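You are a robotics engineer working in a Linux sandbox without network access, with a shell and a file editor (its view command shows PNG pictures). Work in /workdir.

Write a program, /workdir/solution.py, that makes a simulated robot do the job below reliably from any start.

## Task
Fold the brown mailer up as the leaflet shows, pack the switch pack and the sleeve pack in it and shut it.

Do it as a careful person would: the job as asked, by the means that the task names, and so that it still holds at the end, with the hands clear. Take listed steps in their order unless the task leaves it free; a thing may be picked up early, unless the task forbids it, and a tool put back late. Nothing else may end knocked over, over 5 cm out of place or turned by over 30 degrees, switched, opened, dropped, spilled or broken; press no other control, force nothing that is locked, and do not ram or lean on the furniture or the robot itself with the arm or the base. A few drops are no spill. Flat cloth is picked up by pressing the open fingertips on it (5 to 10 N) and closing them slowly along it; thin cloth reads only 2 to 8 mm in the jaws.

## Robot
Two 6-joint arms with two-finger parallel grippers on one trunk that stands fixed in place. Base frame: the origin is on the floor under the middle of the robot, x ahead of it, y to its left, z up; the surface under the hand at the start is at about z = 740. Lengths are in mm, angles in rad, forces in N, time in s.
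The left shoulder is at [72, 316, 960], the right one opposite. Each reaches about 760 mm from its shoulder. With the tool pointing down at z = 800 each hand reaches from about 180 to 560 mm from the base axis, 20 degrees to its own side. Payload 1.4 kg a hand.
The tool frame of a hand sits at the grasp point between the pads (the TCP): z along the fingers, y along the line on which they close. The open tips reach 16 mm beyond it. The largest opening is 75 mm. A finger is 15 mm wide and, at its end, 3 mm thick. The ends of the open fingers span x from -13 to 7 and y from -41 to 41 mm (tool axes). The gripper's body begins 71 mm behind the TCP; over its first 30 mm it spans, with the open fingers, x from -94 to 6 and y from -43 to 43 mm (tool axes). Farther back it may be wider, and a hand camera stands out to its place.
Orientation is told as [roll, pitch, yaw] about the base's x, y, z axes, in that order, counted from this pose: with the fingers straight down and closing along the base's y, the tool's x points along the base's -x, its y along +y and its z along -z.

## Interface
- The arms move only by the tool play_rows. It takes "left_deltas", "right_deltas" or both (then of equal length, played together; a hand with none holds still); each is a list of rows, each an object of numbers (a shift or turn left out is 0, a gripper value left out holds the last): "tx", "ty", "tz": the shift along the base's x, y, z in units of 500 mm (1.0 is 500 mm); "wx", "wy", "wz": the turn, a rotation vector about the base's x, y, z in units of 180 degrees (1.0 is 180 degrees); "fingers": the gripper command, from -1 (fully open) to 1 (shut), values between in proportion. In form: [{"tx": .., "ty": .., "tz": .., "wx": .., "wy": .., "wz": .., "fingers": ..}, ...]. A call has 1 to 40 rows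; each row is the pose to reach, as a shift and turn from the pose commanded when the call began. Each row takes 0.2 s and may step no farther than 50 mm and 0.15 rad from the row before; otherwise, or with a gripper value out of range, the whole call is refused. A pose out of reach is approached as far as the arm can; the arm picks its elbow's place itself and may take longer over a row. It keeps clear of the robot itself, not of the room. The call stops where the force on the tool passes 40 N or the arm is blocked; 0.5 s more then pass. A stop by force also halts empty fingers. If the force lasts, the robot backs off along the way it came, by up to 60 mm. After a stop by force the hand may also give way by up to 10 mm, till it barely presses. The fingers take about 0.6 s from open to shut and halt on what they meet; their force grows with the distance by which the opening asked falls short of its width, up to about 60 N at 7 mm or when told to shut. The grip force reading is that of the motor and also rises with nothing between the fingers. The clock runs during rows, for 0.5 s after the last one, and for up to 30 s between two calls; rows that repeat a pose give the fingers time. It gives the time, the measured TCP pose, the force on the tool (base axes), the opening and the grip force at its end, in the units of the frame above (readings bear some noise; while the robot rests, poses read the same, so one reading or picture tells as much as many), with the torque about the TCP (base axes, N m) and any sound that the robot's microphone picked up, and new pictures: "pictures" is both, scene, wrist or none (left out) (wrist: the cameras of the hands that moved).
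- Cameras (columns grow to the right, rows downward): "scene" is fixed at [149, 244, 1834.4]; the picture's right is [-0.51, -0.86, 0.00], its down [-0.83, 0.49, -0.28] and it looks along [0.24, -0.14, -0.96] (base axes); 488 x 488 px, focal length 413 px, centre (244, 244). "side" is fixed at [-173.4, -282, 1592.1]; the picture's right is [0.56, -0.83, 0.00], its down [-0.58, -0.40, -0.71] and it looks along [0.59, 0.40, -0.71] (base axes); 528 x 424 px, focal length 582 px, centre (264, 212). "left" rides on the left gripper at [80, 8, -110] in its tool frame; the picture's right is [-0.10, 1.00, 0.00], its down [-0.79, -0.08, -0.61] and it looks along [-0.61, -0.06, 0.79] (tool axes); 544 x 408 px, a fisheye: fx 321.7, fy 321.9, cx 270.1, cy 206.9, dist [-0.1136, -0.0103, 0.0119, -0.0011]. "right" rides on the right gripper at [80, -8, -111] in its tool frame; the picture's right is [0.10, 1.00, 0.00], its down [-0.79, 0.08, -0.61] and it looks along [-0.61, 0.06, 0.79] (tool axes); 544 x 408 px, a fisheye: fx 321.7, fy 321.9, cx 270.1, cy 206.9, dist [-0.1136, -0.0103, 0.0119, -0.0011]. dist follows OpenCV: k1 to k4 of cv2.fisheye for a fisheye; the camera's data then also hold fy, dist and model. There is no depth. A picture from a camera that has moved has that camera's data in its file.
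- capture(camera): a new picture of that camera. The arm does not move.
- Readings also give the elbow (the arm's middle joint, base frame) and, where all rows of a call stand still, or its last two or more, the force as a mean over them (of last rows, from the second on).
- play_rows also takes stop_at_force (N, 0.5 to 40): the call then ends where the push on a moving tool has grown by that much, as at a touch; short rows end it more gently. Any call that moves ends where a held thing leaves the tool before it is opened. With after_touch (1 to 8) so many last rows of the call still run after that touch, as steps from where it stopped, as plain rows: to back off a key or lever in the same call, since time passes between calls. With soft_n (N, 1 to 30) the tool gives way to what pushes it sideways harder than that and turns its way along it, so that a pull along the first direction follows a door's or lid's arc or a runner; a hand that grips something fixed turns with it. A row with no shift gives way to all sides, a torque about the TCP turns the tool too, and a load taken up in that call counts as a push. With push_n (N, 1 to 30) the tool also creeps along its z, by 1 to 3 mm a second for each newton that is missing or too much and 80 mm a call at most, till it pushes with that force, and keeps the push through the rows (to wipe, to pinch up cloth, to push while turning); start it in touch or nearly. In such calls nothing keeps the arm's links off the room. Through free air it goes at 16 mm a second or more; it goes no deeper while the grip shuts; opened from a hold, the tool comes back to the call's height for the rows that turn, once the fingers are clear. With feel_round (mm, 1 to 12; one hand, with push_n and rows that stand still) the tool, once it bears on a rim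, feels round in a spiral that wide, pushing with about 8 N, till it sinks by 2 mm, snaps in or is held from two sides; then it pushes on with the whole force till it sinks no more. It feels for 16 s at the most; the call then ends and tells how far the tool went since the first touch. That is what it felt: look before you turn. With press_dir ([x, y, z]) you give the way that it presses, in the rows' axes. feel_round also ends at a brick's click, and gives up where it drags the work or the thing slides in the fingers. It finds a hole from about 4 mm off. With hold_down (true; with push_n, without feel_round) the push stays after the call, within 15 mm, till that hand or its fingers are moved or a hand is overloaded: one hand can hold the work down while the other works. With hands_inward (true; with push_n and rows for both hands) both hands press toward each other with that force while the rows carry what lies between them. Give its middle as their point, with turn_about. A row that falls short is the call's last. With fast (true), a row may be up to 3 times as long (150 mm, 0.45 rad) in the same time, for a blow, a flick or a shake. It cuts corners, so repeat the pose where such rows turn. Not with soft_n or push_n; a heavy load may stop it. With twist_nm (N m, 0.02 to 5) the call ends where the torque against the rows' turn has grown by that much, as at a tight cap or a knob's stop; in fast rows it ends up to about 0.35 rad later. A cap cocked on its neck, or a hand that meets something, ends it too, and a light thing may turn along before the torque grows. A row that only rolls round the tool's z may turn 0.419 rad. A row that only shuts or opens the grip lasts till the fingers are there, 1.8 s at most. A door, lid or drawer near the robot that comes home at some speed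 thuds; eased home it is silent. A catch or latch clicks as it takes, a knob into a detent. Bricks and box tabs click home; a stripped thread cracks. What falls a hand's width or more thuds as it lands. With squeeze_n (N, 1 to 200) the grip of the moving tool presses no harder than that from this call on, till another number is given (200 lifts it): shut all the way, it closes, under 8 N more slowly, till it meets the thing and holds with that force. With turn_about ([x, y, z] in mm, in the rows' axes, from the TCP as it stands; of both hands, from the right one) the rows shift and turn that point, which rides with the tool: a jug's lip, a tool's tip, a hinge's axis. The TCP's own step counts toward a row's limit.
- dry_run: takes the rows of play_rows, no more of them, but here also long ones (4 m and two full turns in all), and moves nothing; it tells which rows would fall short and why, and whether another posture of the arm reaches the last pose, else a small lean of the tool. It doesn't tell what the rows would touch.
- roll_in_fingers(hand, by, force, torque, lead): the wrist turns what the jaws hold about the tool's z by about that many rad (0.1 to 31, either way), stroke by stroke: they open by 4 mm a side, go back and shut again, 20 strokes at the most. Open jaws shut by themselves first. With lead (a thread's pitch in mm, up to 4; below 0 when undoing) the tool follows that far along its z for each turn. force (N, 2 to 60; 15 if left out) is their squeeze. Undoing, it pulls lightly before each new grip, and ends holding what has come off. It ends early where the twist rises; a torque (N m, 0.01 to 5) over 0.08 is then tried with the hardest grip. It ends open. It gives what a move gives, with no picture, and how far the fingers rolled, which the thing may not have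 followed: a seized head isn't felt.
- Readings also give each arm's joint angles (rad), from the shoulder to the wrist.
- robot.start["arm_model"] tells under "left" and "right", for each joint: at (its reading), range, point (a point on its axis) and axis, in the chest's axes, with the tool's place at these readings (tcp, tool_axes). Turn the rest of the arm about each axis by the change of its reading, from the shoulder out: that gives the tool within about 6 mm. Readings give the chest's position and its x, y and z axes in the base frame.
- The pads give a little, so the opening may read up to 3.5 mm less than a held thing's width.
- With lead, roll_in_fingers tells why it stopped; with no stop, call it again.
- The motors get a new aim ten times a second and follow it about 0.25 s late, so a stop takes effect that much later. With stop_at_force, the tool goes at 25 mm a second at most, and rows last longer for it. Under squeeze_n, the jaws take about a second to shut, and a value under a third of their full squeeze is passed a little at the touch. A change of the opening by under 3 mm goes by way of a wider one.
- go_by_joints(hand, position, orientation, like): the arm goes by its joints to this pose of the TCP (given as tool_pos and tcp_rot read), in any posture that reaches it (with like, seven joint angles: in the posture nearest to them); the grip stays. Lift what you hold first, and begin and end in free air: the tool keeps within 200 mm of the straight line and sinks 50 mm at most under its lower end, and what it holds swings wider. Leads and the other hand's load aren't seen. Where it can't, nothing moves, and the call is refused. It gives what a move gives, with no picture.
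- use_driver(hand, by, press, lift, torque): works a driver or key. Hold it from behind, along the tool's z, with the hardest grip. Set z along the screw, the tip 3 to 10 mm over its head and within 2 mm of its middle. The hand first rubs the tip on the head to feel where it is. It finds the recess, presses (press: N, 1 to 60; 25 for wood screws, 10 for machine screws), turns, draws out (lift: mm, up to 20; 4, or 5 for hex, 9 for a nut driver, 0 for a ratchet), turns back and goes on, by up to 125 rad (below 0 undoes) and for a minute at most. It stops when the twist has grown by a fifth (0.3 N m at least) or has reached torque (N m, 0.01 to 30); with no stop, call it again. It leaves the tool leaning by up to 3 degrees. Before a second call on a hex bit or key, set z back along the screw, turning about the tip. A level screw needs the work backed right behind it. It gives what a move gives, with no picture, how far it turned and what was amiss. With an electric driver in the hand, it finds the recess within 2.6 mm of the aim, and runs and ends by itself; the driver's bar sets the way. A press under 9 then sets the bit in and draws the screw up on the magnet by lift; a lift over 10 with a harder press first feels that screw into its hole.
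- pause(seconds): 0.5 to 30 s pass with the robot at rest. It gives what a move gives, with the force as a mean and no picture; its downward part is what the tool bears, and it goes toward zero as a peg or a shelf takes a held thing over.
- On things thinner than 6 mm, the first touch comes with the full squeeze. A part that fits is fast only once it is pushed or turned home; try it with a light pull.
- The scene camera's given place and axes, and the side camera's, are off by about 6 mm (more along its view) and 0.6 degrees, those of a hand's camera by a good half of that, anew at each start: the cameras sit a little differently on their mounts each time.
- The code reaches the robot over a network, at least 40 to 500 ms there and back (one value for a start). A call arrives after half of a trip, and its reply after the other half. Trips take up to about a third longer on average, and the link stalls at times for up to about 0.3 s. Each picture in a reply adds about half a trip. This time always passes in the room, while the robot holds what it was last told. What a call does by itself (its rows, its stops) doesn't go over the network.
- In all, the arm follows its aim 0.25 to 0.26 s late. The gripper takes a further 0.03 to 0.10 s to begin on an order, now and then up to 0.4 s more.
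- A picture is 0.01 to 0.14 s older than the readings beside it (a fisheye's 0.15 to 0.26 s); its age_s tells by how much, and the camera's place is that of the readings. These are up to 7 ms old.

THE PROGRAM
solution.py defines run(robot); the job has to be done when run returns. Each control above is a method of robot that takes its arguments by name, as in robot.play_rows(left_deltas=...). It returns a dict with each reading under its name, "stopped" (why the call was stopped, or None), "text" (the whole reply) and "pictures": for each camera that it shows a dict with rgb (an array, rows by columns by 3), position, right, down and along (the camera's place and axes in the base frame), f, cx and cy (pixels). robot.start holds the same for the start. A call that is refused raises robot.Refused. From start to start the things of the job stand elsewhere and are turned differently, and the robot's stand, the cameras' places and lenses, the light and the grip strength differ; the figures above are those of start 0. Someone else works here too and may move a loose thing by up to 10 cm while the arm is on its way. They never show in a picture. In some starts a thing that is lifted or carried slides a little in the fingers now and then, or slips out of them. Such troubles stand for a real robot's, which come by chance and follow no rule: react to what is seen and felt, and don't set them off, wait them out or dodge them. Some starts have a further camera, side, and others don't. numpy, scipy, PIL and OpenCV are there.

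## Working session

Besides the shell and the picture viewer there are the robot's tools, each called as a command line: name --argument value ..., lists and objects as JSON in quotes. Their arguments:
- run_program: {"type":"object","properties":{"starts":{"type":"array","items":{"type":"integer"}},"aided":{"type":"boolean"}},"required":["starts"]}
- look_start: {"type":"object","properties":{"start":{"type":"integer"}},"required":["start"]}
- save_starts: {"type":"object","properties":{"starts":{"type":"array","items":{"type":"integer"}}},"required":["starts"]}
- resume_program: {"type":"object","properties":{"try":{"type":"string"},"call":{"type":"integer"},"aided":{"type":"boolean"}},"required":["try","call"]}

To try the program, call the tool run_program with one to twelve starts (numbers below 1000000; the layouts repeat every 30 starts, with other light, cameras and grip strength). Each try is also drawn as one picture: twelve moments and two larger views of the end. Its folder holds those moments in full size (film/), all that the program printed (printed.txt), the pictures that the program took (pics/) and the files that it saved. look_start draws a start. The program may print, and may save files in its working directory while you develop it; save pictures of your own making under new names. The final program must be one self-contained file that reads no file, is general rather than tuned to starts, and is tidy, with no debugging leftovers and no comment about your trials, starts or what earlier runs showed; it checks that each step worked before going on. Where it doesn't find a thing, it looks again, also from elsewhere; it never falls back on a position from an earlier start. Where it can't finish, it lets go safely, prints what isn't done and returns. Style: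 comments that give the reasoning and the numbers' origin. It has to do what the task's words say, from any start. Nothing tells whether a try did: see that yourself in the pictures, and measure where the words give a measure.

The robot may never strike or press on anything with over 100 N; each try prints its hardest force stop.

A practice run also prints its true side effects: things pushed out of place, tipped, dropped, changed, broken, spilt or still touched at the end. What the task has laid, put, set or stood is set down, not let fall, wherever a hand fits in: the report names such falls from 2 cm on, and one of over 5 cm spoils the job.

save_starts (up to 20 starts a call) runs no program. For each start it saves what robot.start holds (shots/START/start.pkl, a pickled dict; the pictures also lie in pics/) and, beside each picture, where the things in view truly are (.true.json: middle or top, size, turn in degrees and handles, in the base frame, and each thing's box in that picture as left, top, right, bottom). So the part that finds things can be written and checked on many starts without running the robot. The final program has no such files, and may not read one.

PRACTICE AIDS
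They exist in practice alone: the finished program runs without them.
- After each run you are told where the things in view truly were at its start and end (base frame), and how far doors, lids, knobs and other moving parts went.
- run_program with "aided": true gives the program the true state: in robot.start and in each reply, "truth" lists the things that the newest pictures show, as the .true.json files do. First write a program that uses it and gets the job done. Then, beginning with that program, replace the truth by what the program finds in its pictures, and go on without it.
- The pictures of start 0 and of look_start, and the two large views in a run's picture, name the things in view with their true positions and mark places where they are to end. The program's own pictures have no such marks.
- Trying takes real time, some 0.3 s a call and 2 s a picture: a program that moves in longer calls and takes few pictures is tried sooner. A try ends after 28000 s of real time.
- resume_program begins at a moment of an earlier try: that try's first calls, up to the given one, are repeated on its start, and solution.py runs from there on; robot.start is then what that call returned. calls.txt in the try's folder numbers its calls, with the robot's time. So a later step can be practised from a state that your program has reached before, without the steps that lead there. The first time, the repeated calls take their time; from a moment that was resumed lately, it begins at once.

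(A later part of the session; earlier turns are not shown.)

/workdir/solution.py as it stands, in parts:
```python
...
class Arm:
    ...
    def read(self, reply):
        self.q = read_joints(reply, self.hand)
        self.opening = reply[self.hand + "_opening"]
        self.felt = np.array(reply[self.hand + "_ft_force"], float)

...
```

```bash
cd /workdir; cat src/d_rig.py
```

```text
# ---- Moving

class Trouble(Exception):
    """A step did not work."""


# Boxes round the upper arm, the forearm and the two wrist links: link, lower corner, upper corner.
ARM_BOXES = ((1, (-40, -45, -40), (40, 45, 305)), (2, (-40, -40, 20), (280, 40, 100)),
             (3, (-32, -33, -32), (105, 33, 94)), (4, (-32, -32, -32), (70, 32, 40)))


def lattice(low, high, step=1e9):
    """Points all through a box, its corners at least."""
    axes = [np.linspace(a, b, 2 + int((b - a) / step)) for a, b in zip(low, high)]
    return np.stack(np.meshgrid(*axes, indexing="ij"), -1).reshape(-1, 3)


def arm_solids(links):
    return [apply(links[k], lattice(low, high)) for k, low, high in ARM_BOXES]


def crust(solids):
    """Points on and between the corners of these solids."""
    solids, s = np.array(solids), np.array([0, 0.25, 0.5])[:, None]
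    return (solids[:, :, None, None] * s + solids[:, None, :, None] * (1 - s)).reshape(-1, 3)


def mount_gap(links):
    """How far a hand and wrist stay from the beam that carries the arms (up to x = 160, from z = 830 to 900)."""
    p = crust([*apply(links[-1], hand_solids(0)[10:]), *arm_solids(links)[2:]])
    return np.maximum(p[:, 0] - 160, abs(p[:, 2] - 865) - 35).min()


@functools.lru_cache(None)
def hand_planes(opening):
    planes = [np.unique(ConvexHull(solid).equations.round(4), axis=0) for solid in hand_solids(opening)]
    return np.array([np.resize(p, (10, 4)) for p in planes])


class Arm:
    """One arm: its last readings and the pose that it was last told."""
    load = None     # what it carries: that thing's pose in the tool frame and its half sizes
    task = None     # what it does in touch with something, if anything
    way_out = None  # how it lets go of that: an opening and a shift in the tool's axes
    bound = 525     # how far out to its side any part of it may go; this much it needs to work at all
    doubt = 0.5     # how far a new estimate of the commanded pose is to replace the old one

    def __init__(self, hand, world, start):
        self.hand, self.world = hand, world
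        self.sign, self.tag = SIGN[hand], hand[0].upper()
        self.told = read_pose(start, hand)  # the commanded pose, as the robot counts it
        self.lag = np.zeros(6)              # which way each joint last moved, from -1 to 1
        self.trim = np.zeros(6)             # added to the command to take out what the joints still fall short
        self.force = np.zeros(3)            # the push that is asked for
        self.read(start)
        self.goal = self.now()              # where the tool is truly meant to be

    def read(self, reply):
        self.q = read_joints(reply, self.hand)
        self.opening = reply[self.hand + "_opening"]
        self.felt = np.array(reply[self.hand + "_ft_force"], float)

    def strain(self):
        """How far the joints trail their command."""
        q = joints_for(self.hand, self.told)
        return np.zeros(6) if q is None else q - self.q

    def resync(self):
        """Rows are steps from a commanded pose that no reply tells, and a stop changes it. But a free arm
        trails it only by the friction of its joints, which shows where it is."""
        strain = DRAG * self.lag + SAG * weight_torques(self.hand, chain(self.hand, self.q)) / STIFF
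        self.told = between(self.told, chain(self.hand, self.q + strain)[-1], self.doubt)
        self.doubt = max(0.25, self.doubt / (1 + self.doubt))

    def now(self):
        return self.world.tool(self.hand, self.q, self.strain())

    def tip(self):
        return apply(self.now(), TIP)

    def miss(self):
        return self.tip() - apply(self.goal, TIP)

    def shortfall(self):
        return self.posture(self.goal) - self.posture(self.now())

    def posture(self, T):
        """The true joint angles for a pose at which the arm is or nearly is."""
        q = self.world.true_joints(self.hand, T)
        return self.q + rad(self.world.x[World.AT[self.hand]][:6]) if q is None else q

    def solids(self):
        return list(apply(self.now(), hand_solids(self.opening))) + arm_solids(chain(self.hand, self.q))

    def room(self, T):
        """How far (rad) the joints stay from their ends at this pose; below 0 out of reach."""
        q = self.world.true_joints(self.hand, T)
        if q is None:
            return -1.0
        q = q - rad(self.world.x[World.AT[self.hand]][:6])
        return min((q - LIMITS[:, 0]).min(), (LIMITS[:, 1] - q).min())

    def clearance(self, T, openings, points, table=TABLE):
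        """How far the arm at T and its load stay from these points, the table and the robot's own mount."""
        q = self.world.true_joints(self.hand, T)
        if q is None:
            return -99.0
        links = chain(self.hand, q)
        links = T @ inv(links[-1]) @ np.array(links)
        corners = np.array([*apply(T, hand_solids(max(openings))), *arm_solids(links)[:0:-1]])
        gaps = [corners[..., 2].min() - table, self.bound - (self.sign * corners[..., 1]).max(), mount_gap(links)]
        if gaps[-1] < 60:       # the robot's own check goes by the readings
            gaps.append(mount_gap(chain(self.hand, self.command(T, np.zeros(3)))))
        p = apply(inv(T), points)
        p = p[(abs(p - (7, 0, -92)) < (140, 100, 148)).all(1)]
        for planes in map(hand_planes, openings) if len(p) else ():
            gaps.append((planes[..., :3] @ p.T + planes[..., 3:]).max(1).min())
        high = points[points[:, 2] > TABLE + 50]
        boxes = [(links[k], lower, upper, high) for k, lower, upper in ARM_BOXES[1:] if len(high)]
        if self.load is not None:
            seat, half = self.load
            boxes.append((T @ seat, -half, half, points))
            gaps.append(apply(T @ seat, lattice(-half, half))[:, 2].min() - table)
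        for frame, lower, upper, near in boxes:
            p = apply(inv(frame), near)
            gaps.append(np.maximum(lower - p, p - upper).max(1).min())
        return min(gaps)

    def command(self, T, force, lag=0):
        """The joint angles to command so that the tool comes to T and pushes with this force."""
        q = self.world.true_joints(self.hand, T)
        links = chain(self.hand, q)
        J = jacobian(self.hand, links, apply(T, TIP))
        bend = J @ force / STIFF
        # The robot calls the arm blocked when it trails its command by some 12 cm: push less than that takes.
        bend /= max(1, np.linalg.norm(bend @ J) / 0.1)
        strain = bend + SAG * weight_torques(self.hand, links) / STIFF + DRAG * lag
        return self.world.reading_for(self.hand, q, strain) + strain

    def order(self, T, force):
        """The next row's pose, for the tool to come to T and push with this force."""
        q = self.world.true_joints(self.hand, T)
        if q is None:
            raise Trouble(f"the {self.hand} hand can't reach {T[:3, 3].round()}")
        self.lag = np.clip(self.lag + (q - self.posture(self.goal)) / rad(0.15), -1, 1)
        self.goal, self.force = T, np.array(force, float)
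        # The robot won't take a command that lies in its own mount, so there the push is lighter.
        for share in (1, 0.8, 0.6, 0.4, 0.2, 0):
            q = self.command(T, share * self.force, self.lag) + self.trim
            if not self.force.any() or mount_gap(chain(self.hand, q)) > 5:
                break
        inside = np.clip(q, LIMITS[:, 0] + 0.02, LIMITS[:, 1] - 0.02)
        if abs(inside - q).max() > 0.12:
            raise Trouble(f"the {self.hand} arm can't take the posture {q.round(2)} for {T[:3, 3].round()}")
        return chain(self.hand, inside)[-1]

    def line(self, *stops, speed=80.0):
        """Rows (pose, force, opening) that take the fingertip straight from stop to stop at this speed (mm/s)."""
        rows, A, before = [], self.goal @ pose(None, TIP), self.force
        for stop in stops:
            stop = stop if isinstance(stop, dict) else {"to": stop}
            B = stop["to"] @ pose(None, TIP) if "to" in stop else A
            force = np.array(stop.get("force", (0, 0, 0)), float)
            step = stop.get("speed", speed) * 0.2
            n = int(np.ceil(max(stop.get("rows", 1), np.linalg.norm(B[:3, 3] - A[:3, 3]) / step,
                                np.linalg.norm(rotvec(B[:3, :3] @ A[:3, :3].T)) / 0.11,
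                                np.linalg.norm(force - before) / 4)))
            rows += [(between(A, B, k / n) @ pose(None, -TIP), before + (force - before) * k / n, stop.get("open"))
                     for k in range(1, n + 1)]
            A, before = B, force
        return rows


class Rig:
    """The robot, seen through the calibration."""

    def __init__(self, robot):
        self.robot, self.world = robot, World()
        self.arms = {h: Arm(h, self.world, robot.start) for h in HANDS}
        self.left, self.right = self.arms.values()
        self.fixed = [c for c in ("scene", "side") if c in robot.start["pictures"]]
        self.given_mount = {h: inv(read_pose(robot.start, h)) @ View(h, robot.start["pictures"][h]).given
                            for h in HANDS}
        self.world.mount = dict(self.given_mount)
        self.heard, self.things = "", {}

    def play(self, plans, **options):
        """Play the rows of one arm or of both ({arm: rows}); the shorter plan waits at its end."""
        count = max(len(rows) for rows in plans.values())
        before = {arm: (arm.goal, arm.force, arm.lag) for arm in plans}
        try:
            steps = [{arm: (arm.order(T, force), opening) for arm, plan in plans.items()
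                      for T, force, opening in [plan[min(k, len(plan) - 1)]]} for k in range(count)]
        except Trouble:
            for arm in plans:
                arm.goal, arm.force, arm.lag = before[arm]
            raise
        held = {arm: (arm.told, None) for arm in self.arms.values() if arm not in plans}
        for _ in range(4):
            steps, why = self._play_steps(steps, options)
            if not why:
                return
            # A fingertip that skips on the table trips the force limit for an instant; that drops the
            # commands of both hands. With no load left, the rest of the move is taken up again.
            # So it is when a flap that was only pushed along gets away from the fingers.
            harmless = "limit" in why or "left the tool" in why and all(arm.load is None for arm in plans)
            if not harmless or max(np.linalg.norm(arm.felt) for arm in self.arms.values()) > 25:
                break
            steps = [{**{arm: (arm.told, None) for arm in plans}, **held}] + [{**held, **step} for step in steps]
        for arm in self.arms.values():
            arm.goal, arm.force, arm.lag, arm.trim = arm.now(), np.zeros(3), np.zeros(6), np.zeros(6)
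        raise Trouble(why)

    def _play_steps(self, steps, options):
        """Send the commands in calls of 40 rows; gives those that are left after a stop, and its reason."""
        fine, last = [], {arm: arm.told for arm in steps[0]}
        for step in steps:
            parts = int(np.ceil(max(max(np.linalg.norm(T[:3, 3] - last[a][:3, 3]) / 49, 0.5,
                                        np.linalg.norm(rotvec(T[:3, :3] @ last[a][:3, :3].T)) / 0.147)
                                    for a, (T, _) in step.items())))
            fine += [{a: (between(last[a], T, j / parts), opening) for a, (T, opening) in step.items()}
                     for j in range(1, parts + 1)]
            last = {a: T for a, (T, _) in step.items()}
        for k in range(0, len(fine), 40):
            why = self._send(fine[k:k + 40], options)
            if why:
                row = re.search(r"row (\d+)", why)
                return fine[k + (max(int(row[1]) - 2, 0) if row else 0):], why
        return [], None

    def _send(self, steps, options):
        call = {}
        for arm in steps[0]:
            rows = call[arm.hand + "_deltas"] = []
            for T, opening in (step[arm] for step in steps):
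                change = np.r_[(T[:3, 3] - arm.told[:3, 3]) / 500, rotvec(T[:3, :3] @ arm.told[:3, :3].T) / np.pi]
                rows.append(dict(zip(("tx", "ty", "tz", "wx", "wy", "wz"), map(float, change))))
                if opening is not None:
                    rows[-1]["fingers"] = float(1 - opening / 37.5)
        reply = self.robot.play_rows(**call, **options)
        self.heard += reply["text"]
        why = reply["stopped"] or next((line for line in reply["text"].split("\n") if "out of reach" in line), None)
        for arm in self.arms.values():
            arm.read(reply)
            if reply["stopped"] or why and arm in steps[-1]:
                arm.told, arm.doubt = read_pose(reply, arm.hand), 0.9
            elif arm in steps[-1]:
                arm.told = steps[-1][arm][0]
        return why

    def move(self, arm, *stops, speed=80.0, **options):
        self.play({arm: arm.line(*stops, speed=speed)}, **options)

    def other(self, arm):
        return self.right if arm is self.left else self.left

    def card(self, **angles):
        """Points all over the mailer, folded as it is but for these creases."""
        return np.concatenate([apply(F, SKIN[name]) for name, F in self.world.panels(**angles).items()])

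    def obstacles(self, arm):
        """Points on all that this arm must keep off: the mailer, the other things and the other arm."""
        other = np.unique((crust(self.other(arm).solids()) / 8).round(), axis=0) * 8
        return np.concatenate([self.card(), other, *self.things.values()])

    def route(self, arm, T, opening=None):
        """Rows to T that keep clear of everything: two trees of postures grow from the ends till they meet."""
        if arm.room(T) < -0.05:
            raise Trouble(f"the {arm.hand} hand can't reach {T[:3, 3].round()}")
        points, ends = self.obstacles(arm), [arm.posture(E) for E in (arm.goal, T)]
        widths = {round(arm.opening), round(arm.opening if opening is None else opening)}
        base = T @ inv(chain(arm.hand, ends[1])[-1])
        tight = [(apply(E, TIP), arm.clearance(E, widths, points)) for E in (arm.goal, T)]
        lever = np.array([400, 350, 350, 250, 200, 130])    # about the mm that the hand goes for each rad

        def far(a, b):
            return np.linalg.norm((a - b) * lever, axis=-1)

        def check(q):
            """The pose, its room, and what that lacks of 20 mm (the arm cuts corners), or less near a tight end."""
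            P = base @ chain(arm.hand, q)[-1]
            free = arm.clearance(P, widths, points)
            return P, free, min(20, *(g + 0.12 * np.linalg.norm(apply(P, TIP) - p) for p, g in tight)) - free

        def reach(a, b, slack):
            """The postures on the straight way from a towards b, as far as it is free."""
            way, free = [a], 0
            while far(way[-1], b) > 0.01:
                q = way[-1] + (b - way[-1]) * min(1, np.clip(free - 10, 12, 45) / far(way[-1], b))
                _, free, lack = check(q)
                if lack > slack:
                    break
                way.append(q)
            return way

        def grow(tree, target, slack):
            nearest = int(far(np.array([path[-1] for path in tree]), target).argmin())
            way = reach(tree[nearest][-1], target, slack)
            tree += [tree[nearest] + [q] for q in way[1:]]
            return tree[-1 if len(way) > 1 else nearest]
        trees, dice = [[[q]] for q in ends], np.random.default_rng(0)
        shifts = np.array([(0, 0, 0), (0, 0, 60), (0, 70, 20), (-60, 0, 30), (-30, 60, 120)]) * (1, SIGN[arm.hand], 1)
        first = [self.world.true_joints(arm.hand, pose(None, d) @ E) for d in shifts for E in (arm.goal, T)]
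        for k in range(1200):
            slack = min(2 + k / 40, 11)
            target = first[k] if k < len(first) else None
            if target is None:
                target = (ends[k % 2] + (ends[1 - k % 2] - ends[k % 2]) * dice.random()
                          + dice.normal(0, (0.4, 0.5, 0.5, 0.4, 0.3, 0.3)))
            if k > 1:
                target = np.clip(target, LIMITS[:, 0] + 0.12, LIMITS[:, 1] - 0.12)
            one = grow(trees[k % 2], target, slack)
            other = grow(trees[1 - k % 2], one[-1], slack)
            if far(one[-1], other[-1]) <= 0.01:
                break
        else:
            raise Trouble(f"the {arm.hand} hand finds no clear way to {T[:3, 3].round()}")
        way = (one + other[-2::-1])[::-1 if k % 2 else 1]
        for _ in range(8 * (len(way) - 2)):     # short cuts
            i, j = sorted(dice.integers(0, len(way) - 1, 2))
            a, b = (way[n] + (way[n + 1] - way[n]) * dice.choice(ways) for n, ways in ((i, (0, 0.5)), (j, (0.5, 1))))
            if i < j and far(reach(a, b, slack / 2)[-1], b) <= 0.01:
                way = way[:i + 1] + [a, b] + way[j + 1:]
                way = way[:1] + [q for p, q in zip(way, way[1:]) if far(p, q) > 0.01]
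        # 170 mm/s in the open, and half of that where there is little room.
        rows, step = [], 17
        for a, b in zip(way, way[1:]):
            while far(a, b) > 0.01:
                a = a + (b - a) * min(1, step / far(a, b))
                P, free, _ = check(a)
                rows.append((P, np.zeros(3), opening))
                step = 34 if free > 35 else 17
        return rows or [(T, np.zeros(3), opening)]

    def travel(self, arm, T, opening=None):
        rows = self.route(arm, T, opening)
        if len(rows) < 3 and opening is not None and abs(opening - arm.opening) > 3:
            rows += rows[-1:] * 2
        elif np.allclose(T, arm.goal, atol=0.1):
            return
        arm.trim = np.zeros(6)
        self.play({arm: rows})
        if len(rows) > 5 and arm.load is None:
            arm.resync()

    def settle(self, *arms, within=1.0):
        """Nudge free arms on till their fingertips are where they should be."""
        for _ in range(3):
            off = [arm for arm in arms if np.linalg.norm(arm.miss()) > within]
            if not off:
                break
            for arm in off:
                short = arm.shortfall()
                lag = np.clip(arm.lag + short / rad(0.15), -1, 1)
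                arm.trim = np.clip(arm.trim + short * (0.8 - 0.2 * abs(lag - arm.lag)), -0.02, 0.02)
                arm.lag = lag
            self.play({arm: [(arm.goal, arm.force, None)] for arm in off})

    def wait(self, seconds):
        while seconds > 0:
            self.robot.pause(seconds=min(seconds, 30))
            seconds -= 30

    def view(self, name):
        """A new picture, with the arms masked out."""
        view = View(name, self.robot.capture(camera=name)["pictures"][name])
        if name in HANDS:
            arm = self.arms[name]
            q = joints_for(name, view.given @ inv(self.given_mount[name]))
            arm.q = arm.q if q is None else q
            view.joints, view.strain = arm.q, arm.strain()
        view.T = self.world.camera(view)
        for arm in self.arms.values():
            if arm.hand == name:
                view.hide(self.world.mount[name], hand_solids(arm.opening)[:11], 5)
            else:
                view.hide(view.T, arm.solids(), 6 if name in HANDS else 3)
        return view


def aim(yaw=0.0, lean=0.0, spin=0.0):
    """The tool's axes: spun about the fingers, which then lean so that they point towards `yaw`."""
    return turn(Z, yaw) @ turn(Y, -lean) @ turn(Z, spin) @ DOWN


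def hand_at(point, R, at=TIP):
    """The tool pose with these axes that has its point `at` on `point`."""
    return pose(R, np.array(point, float) - R @ at)


def low_corner(R, opening):
    """The point of the fingertips that meets a level surface first."""
    corners = np.array([(x, y * (opening / 2 + 2), 16) for x in (-5, 6) for y in (1, -1)])
    height = corners @ R[2]
    return corners[height < height.min() + 0.3].mean(0)
```

```bash
cd /workdir; cat src/*.py > solution.py; python3 -c "import ast;ast.parse(open('solution.py').read())"; grep -n -i "truth\|open(\|pickle\|imwrite\|debug\|start [0-9]\|trial\|TODO" solution.py | head; python3 -m pyflakes solution.py 2>&1 | head; sed -n 1,40p solution.py
```

```text
python3.13: No module named pyflakes
"""Fold the brown mailer as its leaflet shows, put the switch pack and the sleeve pack in, and shut it.

The leaflet's order is: front and back wall, their four ears, the side walls (rolled over the ears till their tabs
click into the floor), the lid's wings and tuck flap, the lid. The packs go in once the walls stand.

The arms are soft and read centimetres wrong, while folding needs about 2 mm. So one estimate (World) holds the errors
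of the arms and cameras together with the mailer's place and its 16 crease angles, and each picture refines it by
the card's outline. All moves are planned from that estimate. The arms' softness serves as force control: to push,
an arm is commanded beyond its goal by what its joints give under that force.

Lengths are in mm, forces in N, joint angles in rad, all other angles in degrees. Poses are 4 x 4 matrices.
"""
import functools
import itertools
import re

import cv2
import numpy as np
from scipy import ndimage, optimize
from scipy.spatial import ConvexHull, cKDTree
from scipy.spatial.transform import Rotation as Rot

TABLE = 740.0                          # the height of the table top, as the robot's description gives it
HANDS = ("left", "right")
SIGN = {"left": 1.0, "right": -1.0}
DOWN = np.diag([-1.0, 1.0, -1.0])      # tool axes with the fingers straight down
X, Y, Z = np.eye(3)
rad, deg = np.radians, np.degrees


# ---- Geometry

def unit(v):
    v = np.asarray(v, float)
    return v / np.linalg.norm(v)


def turn(axis, degrees):
    """Rotation matrix about an axis."""
    return cv2.Rodrigues(unit(axis) * rad(float(degrees)))[0]
```

run_program --starts '[134,135,136,137,138,139,140,141,142,143,144,145]'

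```text
start 134: the program ran to its end; ended at 1302 s after 521 calls; force stops 0; side effects: none; picture: runs/101_start134/film.png
truly, at the start (base frame, mm): brown mailer middle [363.0, -32.0, 742.0], turned -120.0 degrees; switch pack middle [531.0, -328.0, 749.0], turned 23.0 degrees; brown mailer inside top [366.0, -34.0, 743.0], turned -120.0 degrees; sleeve pack middle [558.0, 260.0, 748.0], turned 81.0 degrees; brown mailer left front ear middle [347.0, 110.0, 742.0], turned to -0.0 degrees (shut 90.0, open 0.0); brown mailer front wall middle [288.0, 12.0, 742.0], turned to -0.0 degrees (shut 90.0, open 0.0); brown mailer left outer wall middle [426.0, 75.0, 742.0], turned to 0.0 degrees (shut 90.0, open 0.0); brown mailer left wall top middle [443.0, 104.0, 742.0], turned to -0.0 degrees (shut 90.0, open 0.0); brown mailer left inner wall middle [460.0, 133.0, 742.0], turned to -0.0 degrees (shut 90.0, open 0.0); brown mailer left back ear middle [495.0, 24.0, 742.0], turned to -0.0 degrees (shut 90.0, open 0.0); brown mailer right front ear middle [231.0, -88.0, 742.0], turned to -0.0 degrees (shut 90.0, open 0.0); brown mailer back wall middle [438.0, -76.0, 742.0], turned to -0.0 degrees (shut 90.0, open 0.0); rusty switch middle [360.0, -650.0, 744.0], turned -85.0 degrees; scrap tray middle [455.0, -540.0, 754.0], turned -90.0 degrees; brown mailer right outer wall middle [300.0, -139.0, 742.0], turned to -0.0 degrees (shut 90.0, open 0.0); brown mailer right wall top middle [283.0, -168.0, 742.0], turned to -0.0 degrees (shut 90.0, open 0.0)
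truly, at the end (base frame, mm): brown mailer middle [426.0, -11.0, 741.0], turned -94.0 degrees; switch pack middle [424.0, -7.0, 752.0], turned 86.0 degrees; brown mailer inside top [430.0, -11.0, 743.0], turned -94.0 degrees; sleeve pack middle [425.0, -8.0, 769.0], turned -94.0 degrees; scrap tray middle [455.0, -540.0, 754.0], turned -90.0 degrees; rusty switch middle [360.0, -650.0, 744.0], turned -85.0 degrees; brown mailer right wall top middle [419.0, -101.0, 803.0], turned to 87.8 degrees (shut 90.0, open 0.0); switch lead middle [505.0, -637.0, 742.0]; brown mailer right outer wall middle [419.0, -104.0, 772.0], turned to 89.5 degrees (shut 90.0, open 0.0); brown mailer left front ear middle [401.0, 81.0, 771.0], turned to 89.5 degrees (shut 90.0, open 0.0); brown mailer left wall top middle [433.0, 79.0, 803.0], turned to 89.0 degrees (shut 90.0, open 0.0); brown mailer right inner wall middle [419.0, -97.0, 773.0], turned to 91.5 degrees (shut 90.0, open 0.0); brown mailer right lid wing middle [420.0, -93.0, 778.0], turned to 90.6 degrees (shut 90.0, open 0.0); brown mailer left outer wall middle [433.0, 82.0, 772.0], turned to 89.5 degrees (shut 90.0, open 0.0); brown mailer right back ear middle [450.0, -103.0, 770.0], turned to 89.5 degrees (shut 90.0, open 0.0); bright switch middle [500.0, -675.0, 744.0], turned -96.0 degrees
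truly, parts that move: brown mailer left front ear turns from 90 (shut) to 0 (open) degrees: -0 at the start, -24.7 to 156 on the way, 89.5 at the end; brown mailer front wall turns from 90 (shut) to 0 (open) degrees: -0 at the start, -0.1 to 148 on the way, 89.1 at the end; brown mailer left outer wall turns from 90 (shut) to 0 (open) degrees: 0 at the start, -0.1 to 90.1 on the way, 89.5 at the end; brown mailer left wall top turns from 90 (shut) to 0 (open) degrees: -0 at the start, -1 to 97.9 on the way, 89 at the end; brown mailer left inner wall turns from 90 (shut) to 0 (open) degrees: -0 at the start, -1.6 to 108.9 on the way, 90.3 at the end; brown mailer left back ear turns from 90 (shut) to 0 (open) degrees: -0 at the start, -22 to 141.9 on the way, 89.5 at the end; brown mailer right front ear turns from 90 (shut) to 0 (open) degrees: -0 at the start, -28.7 to 155.5 on the way, 89.5 at the end; brown mailer back wall turns from 90 (shut) to 0 (open) degrees: -0 at the start, -0.1 to 146.2 on the way, 91.2 at the end
The mailer is folded, packed and shut.

start 135: the program ran to its end; ended at 1130 s after 449 calls; force stops 0; side effects: none; picture: runs/101_start135/film.png
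truly, at the start (base frame, mm): brown mailer middle [374.0, 162.0, 742.0], turned -12.0 degrees; switch pack middle [363.0, -106.0, 749.0], turned 11.0 degrees; brown mailer inside top [374.0, 166.0, 743.0], turned -12.0 degrees; sleeve pack middle [271.0, 523.0, 748.0], turned -152.0 degrees; brown mailer left lid wing middle [307.0, 353.0, 742.0], turned to -0.0 degrees (shut 90.0, open 0.0); brown mailer left front ear middle [243.0, 102.0, 742.0], turned to -0.0 degrees (shut 90.0, open 0.0); brown mailer lid middle [410.0, 331.0, 742.0], turned to 0.0 degrees (shut 90.0, open 0.0); brown mailer tuck flap middle [427.0, 411.0, 742.0], turned to 0.0 degrees (shut 90.0, open 0.0); brown mailer front wall middle [356.0, 77.0, 742.0], turned to -0.0 degrees (shut 90.0, open 0.0); brown mailer left back ear middle [279.0, 270.0, 742.0], turned to -0.0 degrees (shut 90.0, open 0.0); brown mailer back wall middle [392.0, 248.0, 742.0], turned to -0.1 degrees (shut 90.0, open 0.0); brown mailer left outer wall middle [252.0, 188.0, 742.0], turned to -0.0 degrees (shut 90.0, open 0.0); brown mailer left wall top middle [219.0, 195.0, 742.0], turned to -0.0 degrees (shut 90.0, open 0.0); brown mailer right lid wing middle [512.0, 310.0, 742.0], turned to -0.0 degrees (shut 90.0, open 0.0); brown mailer left inner wall middle [187.0, 202.0, 742.0], turned to -0.0 degrees (shut 90.0, open 0.0); brown mailer right front ear middle [468.0, 55.0, 742.0], turned to -0.0 degrees (shut 90.0, open 0.0)
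truly, at the end (base frame, mm): brown mailer middle [408.0, -4.0, 741.0], turned -91.0 degrees; switch pack middle [406.0, -4.0, 752.0], turned 89.0 degrees; sleeve pack middle [405.0, -8.0, 769.0], turned 90.0 degrees; scrap tray middle [405.0, -440.0, 754.0], turned -90.0 degrees; rusty switch middle [310.0, -550.0, 744.0], turned -85.0 degrees; switch lead middle [455.0, -537.0, 742.0]; bright switch middle [450.0, -575.0, 744.0], turned -96.0 degrees; brown mailer left wall top middle [409.0, 86.0, 803.0], turned to 89.9 degrees (shut 90.0, open 0.0); brown mailer right wall top middle [407.0, -95.0, 803.0], turned to 86.3 degrees (shut 90.0, open 0.0); brown mailer left front ear middle [377.0, 86.0, 771.0], turned to 89.5 degrees (shut 90.0, open 0.0); brown mailer left outer wall middle [409.0, 89.0, 772.0], turned to 89.5 degrees (shut 90.0, open 0.0); brown mailer right outer wall middle [407.0, -98.0, 772.0], turned to 89.6 degrees (shut 90.0, open 0.0); brown mailer left inner wall middle [409.0, 82.0, 773.0], turned to 89.5 degrees (shut 90.0, open 0.0); brown mailer right inner wall middle [407.0, -91.0, 773.0], turned to 93.0 degrees (shut 90.0, open 0.0); brown mailer left lid wing middle [409.0, 77.0, 778.0], turned to 91.6 degrees (shut 90.0, open 0.0); brown mailer right lid wing middle [408.0, -85.0, 778.0], turned to 92.2 degrees (shut 90.0, open 0.0)
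truly, parts that move: brown mailer left lid wing turns from 90 (shut) to 0 (open) degrees: -0 at the start, -31.8 to 153.5 on the way, 91.6 at the end; brown mailer left front ear turns from 90 (shut) to 0 (open) degrees: -0 at the start, -24.5 to 157.9 on the way, 89.5 at the end; brown mailer lid turns from 90 (shut) to 0 (open) degrees: 0 at the start, -24.4 to 91.4 on the way, 91.4 at the end; brown mailer tuck flap turns from 90 (shut) to 0 (open) degrees: 0 at the start, -0.8 to 113.6 on the way, 88.2 at the end; brown mailer front wall turns from 90 (shut) to 0 (open) degrees: -0 at the start, -0 to 147.9 on the way, 89.1 at the end; brown mailer left back ear turns from 90 (shut) to 0 (open) degrees: -0 at the start, -20.1 to 145.4 on the way, 89.5 at the end; brown mailer back wall turns from 90 (shut) to 0 (open) degrees: -0.1 at the start, -0.1 to 146 on the way, 91.1 at the end; brown mailer left outer wall turns from 90 (shut) to 0 (open) degrees: -0 at the start, -0.1 to 90.4 on the way, 89.5 at the end
The mailer is folded, packed and shut.

start 136: the program ran to its end; ended at 1211 s after 482 calls; force stops 0; side effects: none; picture: runs/101_start136/film.png
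truly, at the start (base frame, mm): brown mailer middle [485.0, 55.0, 742.0], turned 30.0 degrees; switch pack middle [375.0, -273.0, 749.0], turned -75.0 degrees; brown mailer inside top [483.0, 58.0, 743.0], turned 30.0 degrees; sleeve pack middle [466.0, 409.0, 748.0], turned -170.0 degrees; brown mailer left inner wall middle [319.0, -40.0, 742.0], turned to -0.0 degrees (shut 90.0, open 0.0); brown mailer left wall top middle [348.0, -24.0, 742.0], turned to -0.0 degrees (shut 90.0, open 0.0); brown mailer left outer wall middle [377.0, -7.0, 742.0], turned to -0.0 degrees (shut 90.0, open 0.0); brown mailer left front ear middle [428.0, -77.0, 742.0], turned to -0.0 degrees (shut 90.0, open 0.0); brown mailer left back ear middle [342.0, 72.0, 742.0], turned to -0.0 degrees (shut 90.0, open 0.0); brown mailer tuck flap middle [358.0, 275.0, 741.0], turned to 0.0 degrees (shut 90.0, open 0.0); brown mailer left lid wing middle [308.0, 153.0, 742.0], turned to -0.0 degrees (shut 90.0, open 0.0); brown mailer front wall middle [528.0, -21.0, 742.0], turned to -0.0 degrees (shut 90.0, open 0.0); brown mailer back wall middle [441.0, 130.0, 742.0], turned to -0.0 degrees (shut 90.0, open 0.0); brown mailer lid middle [399.0, 204.0, 742.0], turned to 0.0 degrees (shut 90.0, open 0.0); brown mailer right lid wing middle [489.0, 257.0, 742.0], turned to -0.0 degrees (shut 90.0, open 0.0)
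truly, at the end (base frame, mm): brown mailer middle [441.0, -1.0, 741.0], turned -99.0 degrees; switch pack middle [441.0, -3.0, 752.0], turned 81.0 degrees; brown mailer inside top [445.0, -2.0, 743.0], turned -99.0 degrees; sleeve pack middle [440.0, 1.0, 769.0], turned 81.0 degrees; scrap tray middle [505.0, -540.0, 754.0], turned -90.0 degrees; rusty switch middle [410.0, -650.0, 744.0], turned -85.0 degrees; brown mailer right wall top middle [428.0, -90.0, 803.0], turned to 83.4 degrees (shut 90.0, open 0.0); brown mailer left front ear middle [423.0, 93.0, 771.0], turned to 89.5 degrees (shut 90.0, open 0.0); brown mailer left wall top middle [455.0, 88.0, 803.0], turned to 83.9 degrees (shut 90.0, open 0.0); brown mailer right front ear middle [396.0, -85.0, 771.0], turned to 89.5 degrees (shut 90.0, open 0.0); brown mailer right outer wall middle [427.0, -94.0, 772.0], turned to 89.6 degrees (shut 90.0, open 0.0); brown mailer left outer wall middle [455.0, 91.0, 772.0], turned to 89.6 degrees (shut 90.0, open 0.0); brown mailer right inner wall middle [428.0, -86.0, 773.0], turned to 95.8 degrees (shut 90.0, open 0.0); brown mailer right lid wing middle [430.0, -82.0, 778.0], turned to 90.4 degrees (shut 90.0, open 0.0); brown mailer left inner wall middle [454.0, 84.0, 773.0], turned to 95.4 degrees (shut 90.0, open 0.0); brown mailer right back ear middle [458.0, -95.0, 770.0], turned to 89.5 degrees (shut 90.0, open 0.0)
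truly, parts that move: brown mailer left inner wall turns from 90 (shut) to 0 (open) degrees: -0 at the start, -0.1 to 110.9 on the way, 95.4 at the end; brown mailer left wall top turns from 90 (shut) to 0 (open) degrees: -0 at the start, -0.9 to 98.3 on the way, 83.9 at the end; brown mailer left outer wall turns from 90 (shut) to 0 (open) degrees: -0 at the start, -0.1 to 90 on the way, 89.6 at the end; brown mailer left front ear turns from 90 (shut) to 0 (open) degrees: -0 at the start, -25 to 154.4 on the way, 89.5 at the end; brown mailer left back ear turns from 90 (shut) to 0 (open) degrees: -0 at the start, -23.2 to 146 on the way, 89.5 at the end; brown mailer tuck flap turns from 90 (shut) to 0 (open) degrees: 0 at the start, 0 to 111.1 on the way, 88.2 at the end; brown mailer left lid wing turns from 90 (shut) to 0 (open) degrees: -0 at the start, -39.2 to 152.3 on the way, 90.6 at the end; brown mailer front wall turns from 90 (shut) to 0 (open) degrees: -0 at the start, -0 to 148.1 on the way, 89.1 at the end
The mailer is folded, packed and shut.

start 137: the program ran to its end; ended at 1253 s after 504 calls; force stops 0; side effects: none; picture: runs/101_start137/film.png
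truly, at the start (base frame, mm): brown mailer middle [481.0, -46.0, 742.0], turned -48.0 degrees; switch pack middle [397.0, -300.0, 749.0], turned 62.0 degrees; brown mailer inside top [484.0, -44.0, 743.0], turned -48.0 degrees; sleeve pack middle [501.0, 337.0, 748.0], turned -2.0 degrees; brown mailer front wall middle [417.0, -105.0, 742.0], turned to -0.0 degrees (shut 90.0, open 0.0); brown mailer right front ear middle [494.0, -189.0, 742.0], turned to -0.0 degrees (shut 90.0, open 0.0); brown mailer left front ear middle [340.0, -19.0, 742.0], turned to -0.0 degrees (shut 90.0, open 0.0); brown mailer right outer wall middle [564.0, -138.0, 742.0], turned to -0.0 degrees (shut 90.0, open 0.0); brown mailer left outer wall middle [398.0, 46.0, 742.0], turned to -0.0 degrees (shut 90.0, open 0.0); brown mailer right wall top middle [587.0, -163.0, 742.0], turned to -0.0 degrees (shut 90.0, open 0.0); brown mailer left wall top middle [375.0, 71.0, 742.0], turned to -0.0 degrees (shut 90.0, open 0.0); brown mailer right inner wall middle [609.0, -188.0, 742.0], turned to -0.0 degrees (shut 90.0, open 0.0); brown mailer back wall middle [546.0, 12.0, 742.0], turned to -0.0 degrees (shut 90.0, open 0.0); brown mailer left inner wall middle [353.0, 95.0, 742.0], turned to -0.0 degrees (shut 90.0, open 0.0); brown mailer right back ear middle [622.0, -74.0, 742.0], turned to -0.0 degrees (shut 90.0, open 0.0); brown mailer left back ear middle [467.0, 96.0, 742.0], turned to -0.0 degrees (shut 90.0, open 0.0)
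truly, at the end (base frame, mm): brown mailer middle [426.0, 4.0, 741.0], turned -94.0 degrees; switch pack middle [425.0, 3.0, 752.0], turned 86.0 degrees; brown mailer inside top [430.0, 3.0, 743.0], turned -94.0 degrees; sleeve pack middle [424.0, 1.0, 769.0], turned -94.0 degrees; scrap tray middle [505.0, -540.0, 754.0], turned -90.0 degrees; rusty switch middle [410.0, -650.0, 744.0], turned -85.0 degrees; brown mailer left wall top middle [432.0, 94.0, 803.0], turned to 86.8 degrees (shut 90.0, open 0.0); brown mailer right wall top middle [420.0, -86.0, 803.0], turned to 86.0 degrees (shut 90.0, open 0.0); brown mailer left front ear middle [400.0, 96.0, 771.0], turned to 89.5 degrees (shut 90.0, open 0.0); brown mailer right front ear middle [388.0, -84.0, 771.0], turned to 89.5 degrees (shut 90.0, open 0.0); brown mailer left outer wall middle [432.0, 97.0, 772.0], turned to 89.6 degrees (shut 90.0, open 0.0); brown mailer right outer wall middle [420.0, -90.0, 772.0], turned to 89.6 degrees (shut 90.0, open 0.0); brown mailer left inner wall middle [432.0, 90.0, 773.0], turned to 92.5 degrees (shut 90.0, open 0.0); brown mailer right inner wall middle [420.0, -83.0, 773.0], turned to 93.3 degrees (shut 90.0, open 0.0); brown mailer left lid wing middle [432.0, 85.0, 778.0], turned to 90.1 degrees (shut 90.0, open 0.0); brown mailer right lid wing middle [421.0, -78.0, 778.0], turned to 90.4 degrees (shut 90.0, open 0.0)
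truly, parts that move: brown mailer front wall turns from 90 (shut) to 0 (open) degrees: -0 at the start, -0.1 to 148 on the way, 89.1 at the end; brown mailer right front ear turns from 90 (shut) to 0 (open) degrees: -0 at the start, -28.8 to 156.2 on the way, 89.5 at the end; brown mailer left front ear turns from 90 (shut) to 0 (open) degrees: -0 at the start, -25 to 156.2 on the way, 89.5 at the end; brown mailer right outer wall turns from 90 (shut) to 0 (open) degrees: -0 at the start, -7.9 to 90.1 on the way, 89.6 at the end; brown mailer left outer wall turns from 90 (shut) to 0 (open) degrees: -0 at the start, -1 to 90 on the way, 89.6 at the end; brown mailer right wall top turns from 90 (shut) to 0 (open) degrees: -0 at the start, -0.9 to 98.2 on the way, 86 at the end; brown mailer left wall top turns from 90 (shut) to 0 (open) degrees: -0 at the start, -1 to 98 on the way, 86.8 at the end; brown mailer right inner wall turns from 90 (shut) to 0 (open) degrees: -0 at the start, -0.7 to 108 on the way, 93.3 at the end
The mailer is folded, packed and shut.

start 138: the program ran to its end; ended at 1209 s after 487 calls; force stops 0; side effects: none; picture: runs/101_start138/film.png
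truly, at the start (base frame, mm): brown mailer middle [418.0, -23.0, 741.0], turned -71.0 degrees; switch pack middle [401.0, -322.0, 749.0], turned 151.0 degrees; brown mailer inside top [422.0, -22.0, 743.0], turned -71.0 degrees; sleeve pack middle [480.0, 284.0, 748.0], turned -64.0 degrees; brown mailer left front ear middle [300.0, 58.0, 741.0], turned to -0.0 degrees (shut 90.0, open 0.0); brown mailer left wall top middle [368.0, 126.0, 741.0], turned to 0.0 degrees (shut 90.0, open 0.0); brown mailer left outer wall middle [378.0, 94.0, 741.0], turned to -0.0 degrees (shut 90.0, open 0.0); brown mailer left inner wall middle [357.0, 158.0, 741.0], turned to 0.0 degrees (shut 90.0, open 0.0); rusty switch middle [410.0, -700.0, 744.0], turned -85.0 degrees; scrap tray middle [505.0, -590.0, 754.0], turned -90.0 degrees; brown mailer front wall middle [336.0, -51.0, 741.0], turned to 0.0 degrees (shut 90.0, open 0.0); brown mailer left back ear middle [462.0, 113.0, 741.0], turned to 0.0 degrees (shut 90.0, open 0.0); switch lead middle [555.0, -687.0, 742.0]; brown mailer back wall middle [500.0, 4.0, 741.0], turned to -0.0 degrees (shut 90.0, open 0.0); bright switch middle [550.0, -725.0, 744.0], turned -96.0 degrees; brown mailer right front ear middle [373.0, -160.0, 741.0], turned to -0.0 degrees (shut 90.0, open 0.0)
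truly, at the end (base frame, mm): brown mailer middle [432.0, -6.0, 741.0], turned -97.0 degrees; switch pack middle [428.0, -3.0, 752.0], turned -98.0 degrees; brown mailer inside top [436.0, -6.0, 743.0], turned -97.0 degrees; sleeve pack middle [430.0, -7.0, 769.0], turned -98.0 degrees; scrap tray middle [505.0, -590.0, 754.0], turned -90.0 degrees; brown mailer right wall top middle [421.0, -95.0, 803.0], turned to 88.6 degrees (shut 90.0, open 0.0); rusty switch middle [410.0, -700.0, 744.0], turned -85.0 degrees; brown mailer right front ear middle [389.0, -91.0, 771.0], turned to 89.5 degrees (shut 90.0, open 0.0); brown mailer right outer wall middle [421.0, -98.0, 772.0], turned to 89.5 degrees (shut 90.0, open 0.0); brown mailer right inner wall middle [421.0, -91.0, 773.0], turned to 90.7 degrees (shut 90.0, open 0.0); brown mailer left front ear middle [411.0, 88.0, 771.0], turned to 89.5 degrees (shut 90.0, open 0.0); brown mailer right lid wing middle [423.0, -87.0, 778.0], turned to 90.5 degrees (shut 90.0, open 0.0); brown mailer left wall top middle [443.0, 84.0, 803.0], turned to 88.1 degrees (shut 90.0, open 0.0); brown mailer right back ear middle [452.0, -99.0, 770.0], turned to 89.5 degrees (shut 90.0, open 0.0); brown mailer left outer wall middle [443.0, 87.0, 772.0], turned to 89.5 degrees (shut 90.0, open 0.0); brown mailer left inner wall middle [443.0, 80.0, 773.0], turned to 91.2 degrees (shut 90.0, open 0.0)
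truly, parts that move: brown mailer left front ear turns from 90 (shut) to 0 (open) degrees: -0 at the start, -23.8 to 159.1 on the way, 89.5 at the end; brown mailer left wall top turns from 90 (shut) to 0 (open) degrees: 0 at the start, -0.9 to 98.2 on the way, 88.1 at the end; brown mailer left outer wall turns from 90 (shut) to 0 (open) degrees: -0 at the start, -1 to 90.3 on the way, 89.5 at the end; brown mailer left inner wall turns from 90 (shut) to 0 (open) degrees: 0 at the start, 0 to 111.5 on the way, 91.2 at the end; brown mailer front wall turns from 90 (shut) to 0 (open) degrees: 0 at the start, 0 to 147.6 on the way, 89.1 at the end; brown mailer left back ear turns from 90 (shut) to 0 (open) degrees: 0 at the start, -23.1 to 143 on the way, 89.5 at the end; brown mailer back wall turns from 90 (shut) to 0 (open) degrees: -0 at the start, -0.1 to 147.4 on the way, 91.1 at the end; brown mailer right front ear turns from 90 (shut) to 0 (open) degrees: -0 at the start, -27.9 to 156.8 on the way, 89.5 at the end
The mailer is folded, packed and shut.

start 139: the program ran to its end; ended at 1269 s after 459 calls; force stops 0; side effects: none; picture: runs/101_start139/film.png
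truly, at the start (base frame, mm): brown mailer middle [545.0, 37.0, 742.0], turned 54.0 degrees; switch pack middle [554.0, -392.0, 749.0], turned -56.0 degrees; brown mailer inside top [542.0, 39.0, 743.0], turned 54.0 degrees; sleeve pack middle [435.0, 346.0, 748.0], turned 82.0 degrees; brown mailer left inner wall middle [433.0, -118.0, 742.0], turned to -0.0 degrees (shut 90.0, open 0.0); brown mailer left wall top middle [453.0, -91.0, 742.0], turned to -0.0 degrees (shut 90.0, open 0.0); brown mailer left outer wall middle [473.0, -64.0, 742.0], turned to -0.0 degrees (shut 90.0, open 0.0); brown mailer left back ear middle [409.0, -6.0, 742.0], turned to -0.0 degrees (shut 90.0, open 0.0); brown mailer left front ear middle [547.0, -107.0, 742.0], turned to -0.0 degrees (shut 90.0, open 0.0); brown mailer left lid wing middle [344.0, 54.0, 742.0], turned to -0.0 degrees (shut 90.0, open 0.0); brown mailer back wall middle [475.0, 88.0, 742.0], turned to -0.0 degrees (shut 90.0, open 0.0); brown mailer front wall middle [616.0, -14.0, 742.0], turned to -0.0 degrees (shut 90.0, open 0.0); brown mailer lid middle [406.0, 138.0, 742.0], turned to 0.0 degrees (shut 90.0, open 0.0); brown mailer tuck flap middle [340.0, 186.0, 741.0], turned to 0.0 degrees (shut 90.0, open 0.0); brown mailer right lid wing middle [466.0, 223.0, 742.0], turned to -0.0 degrees (shut 90.0, open 0.0)
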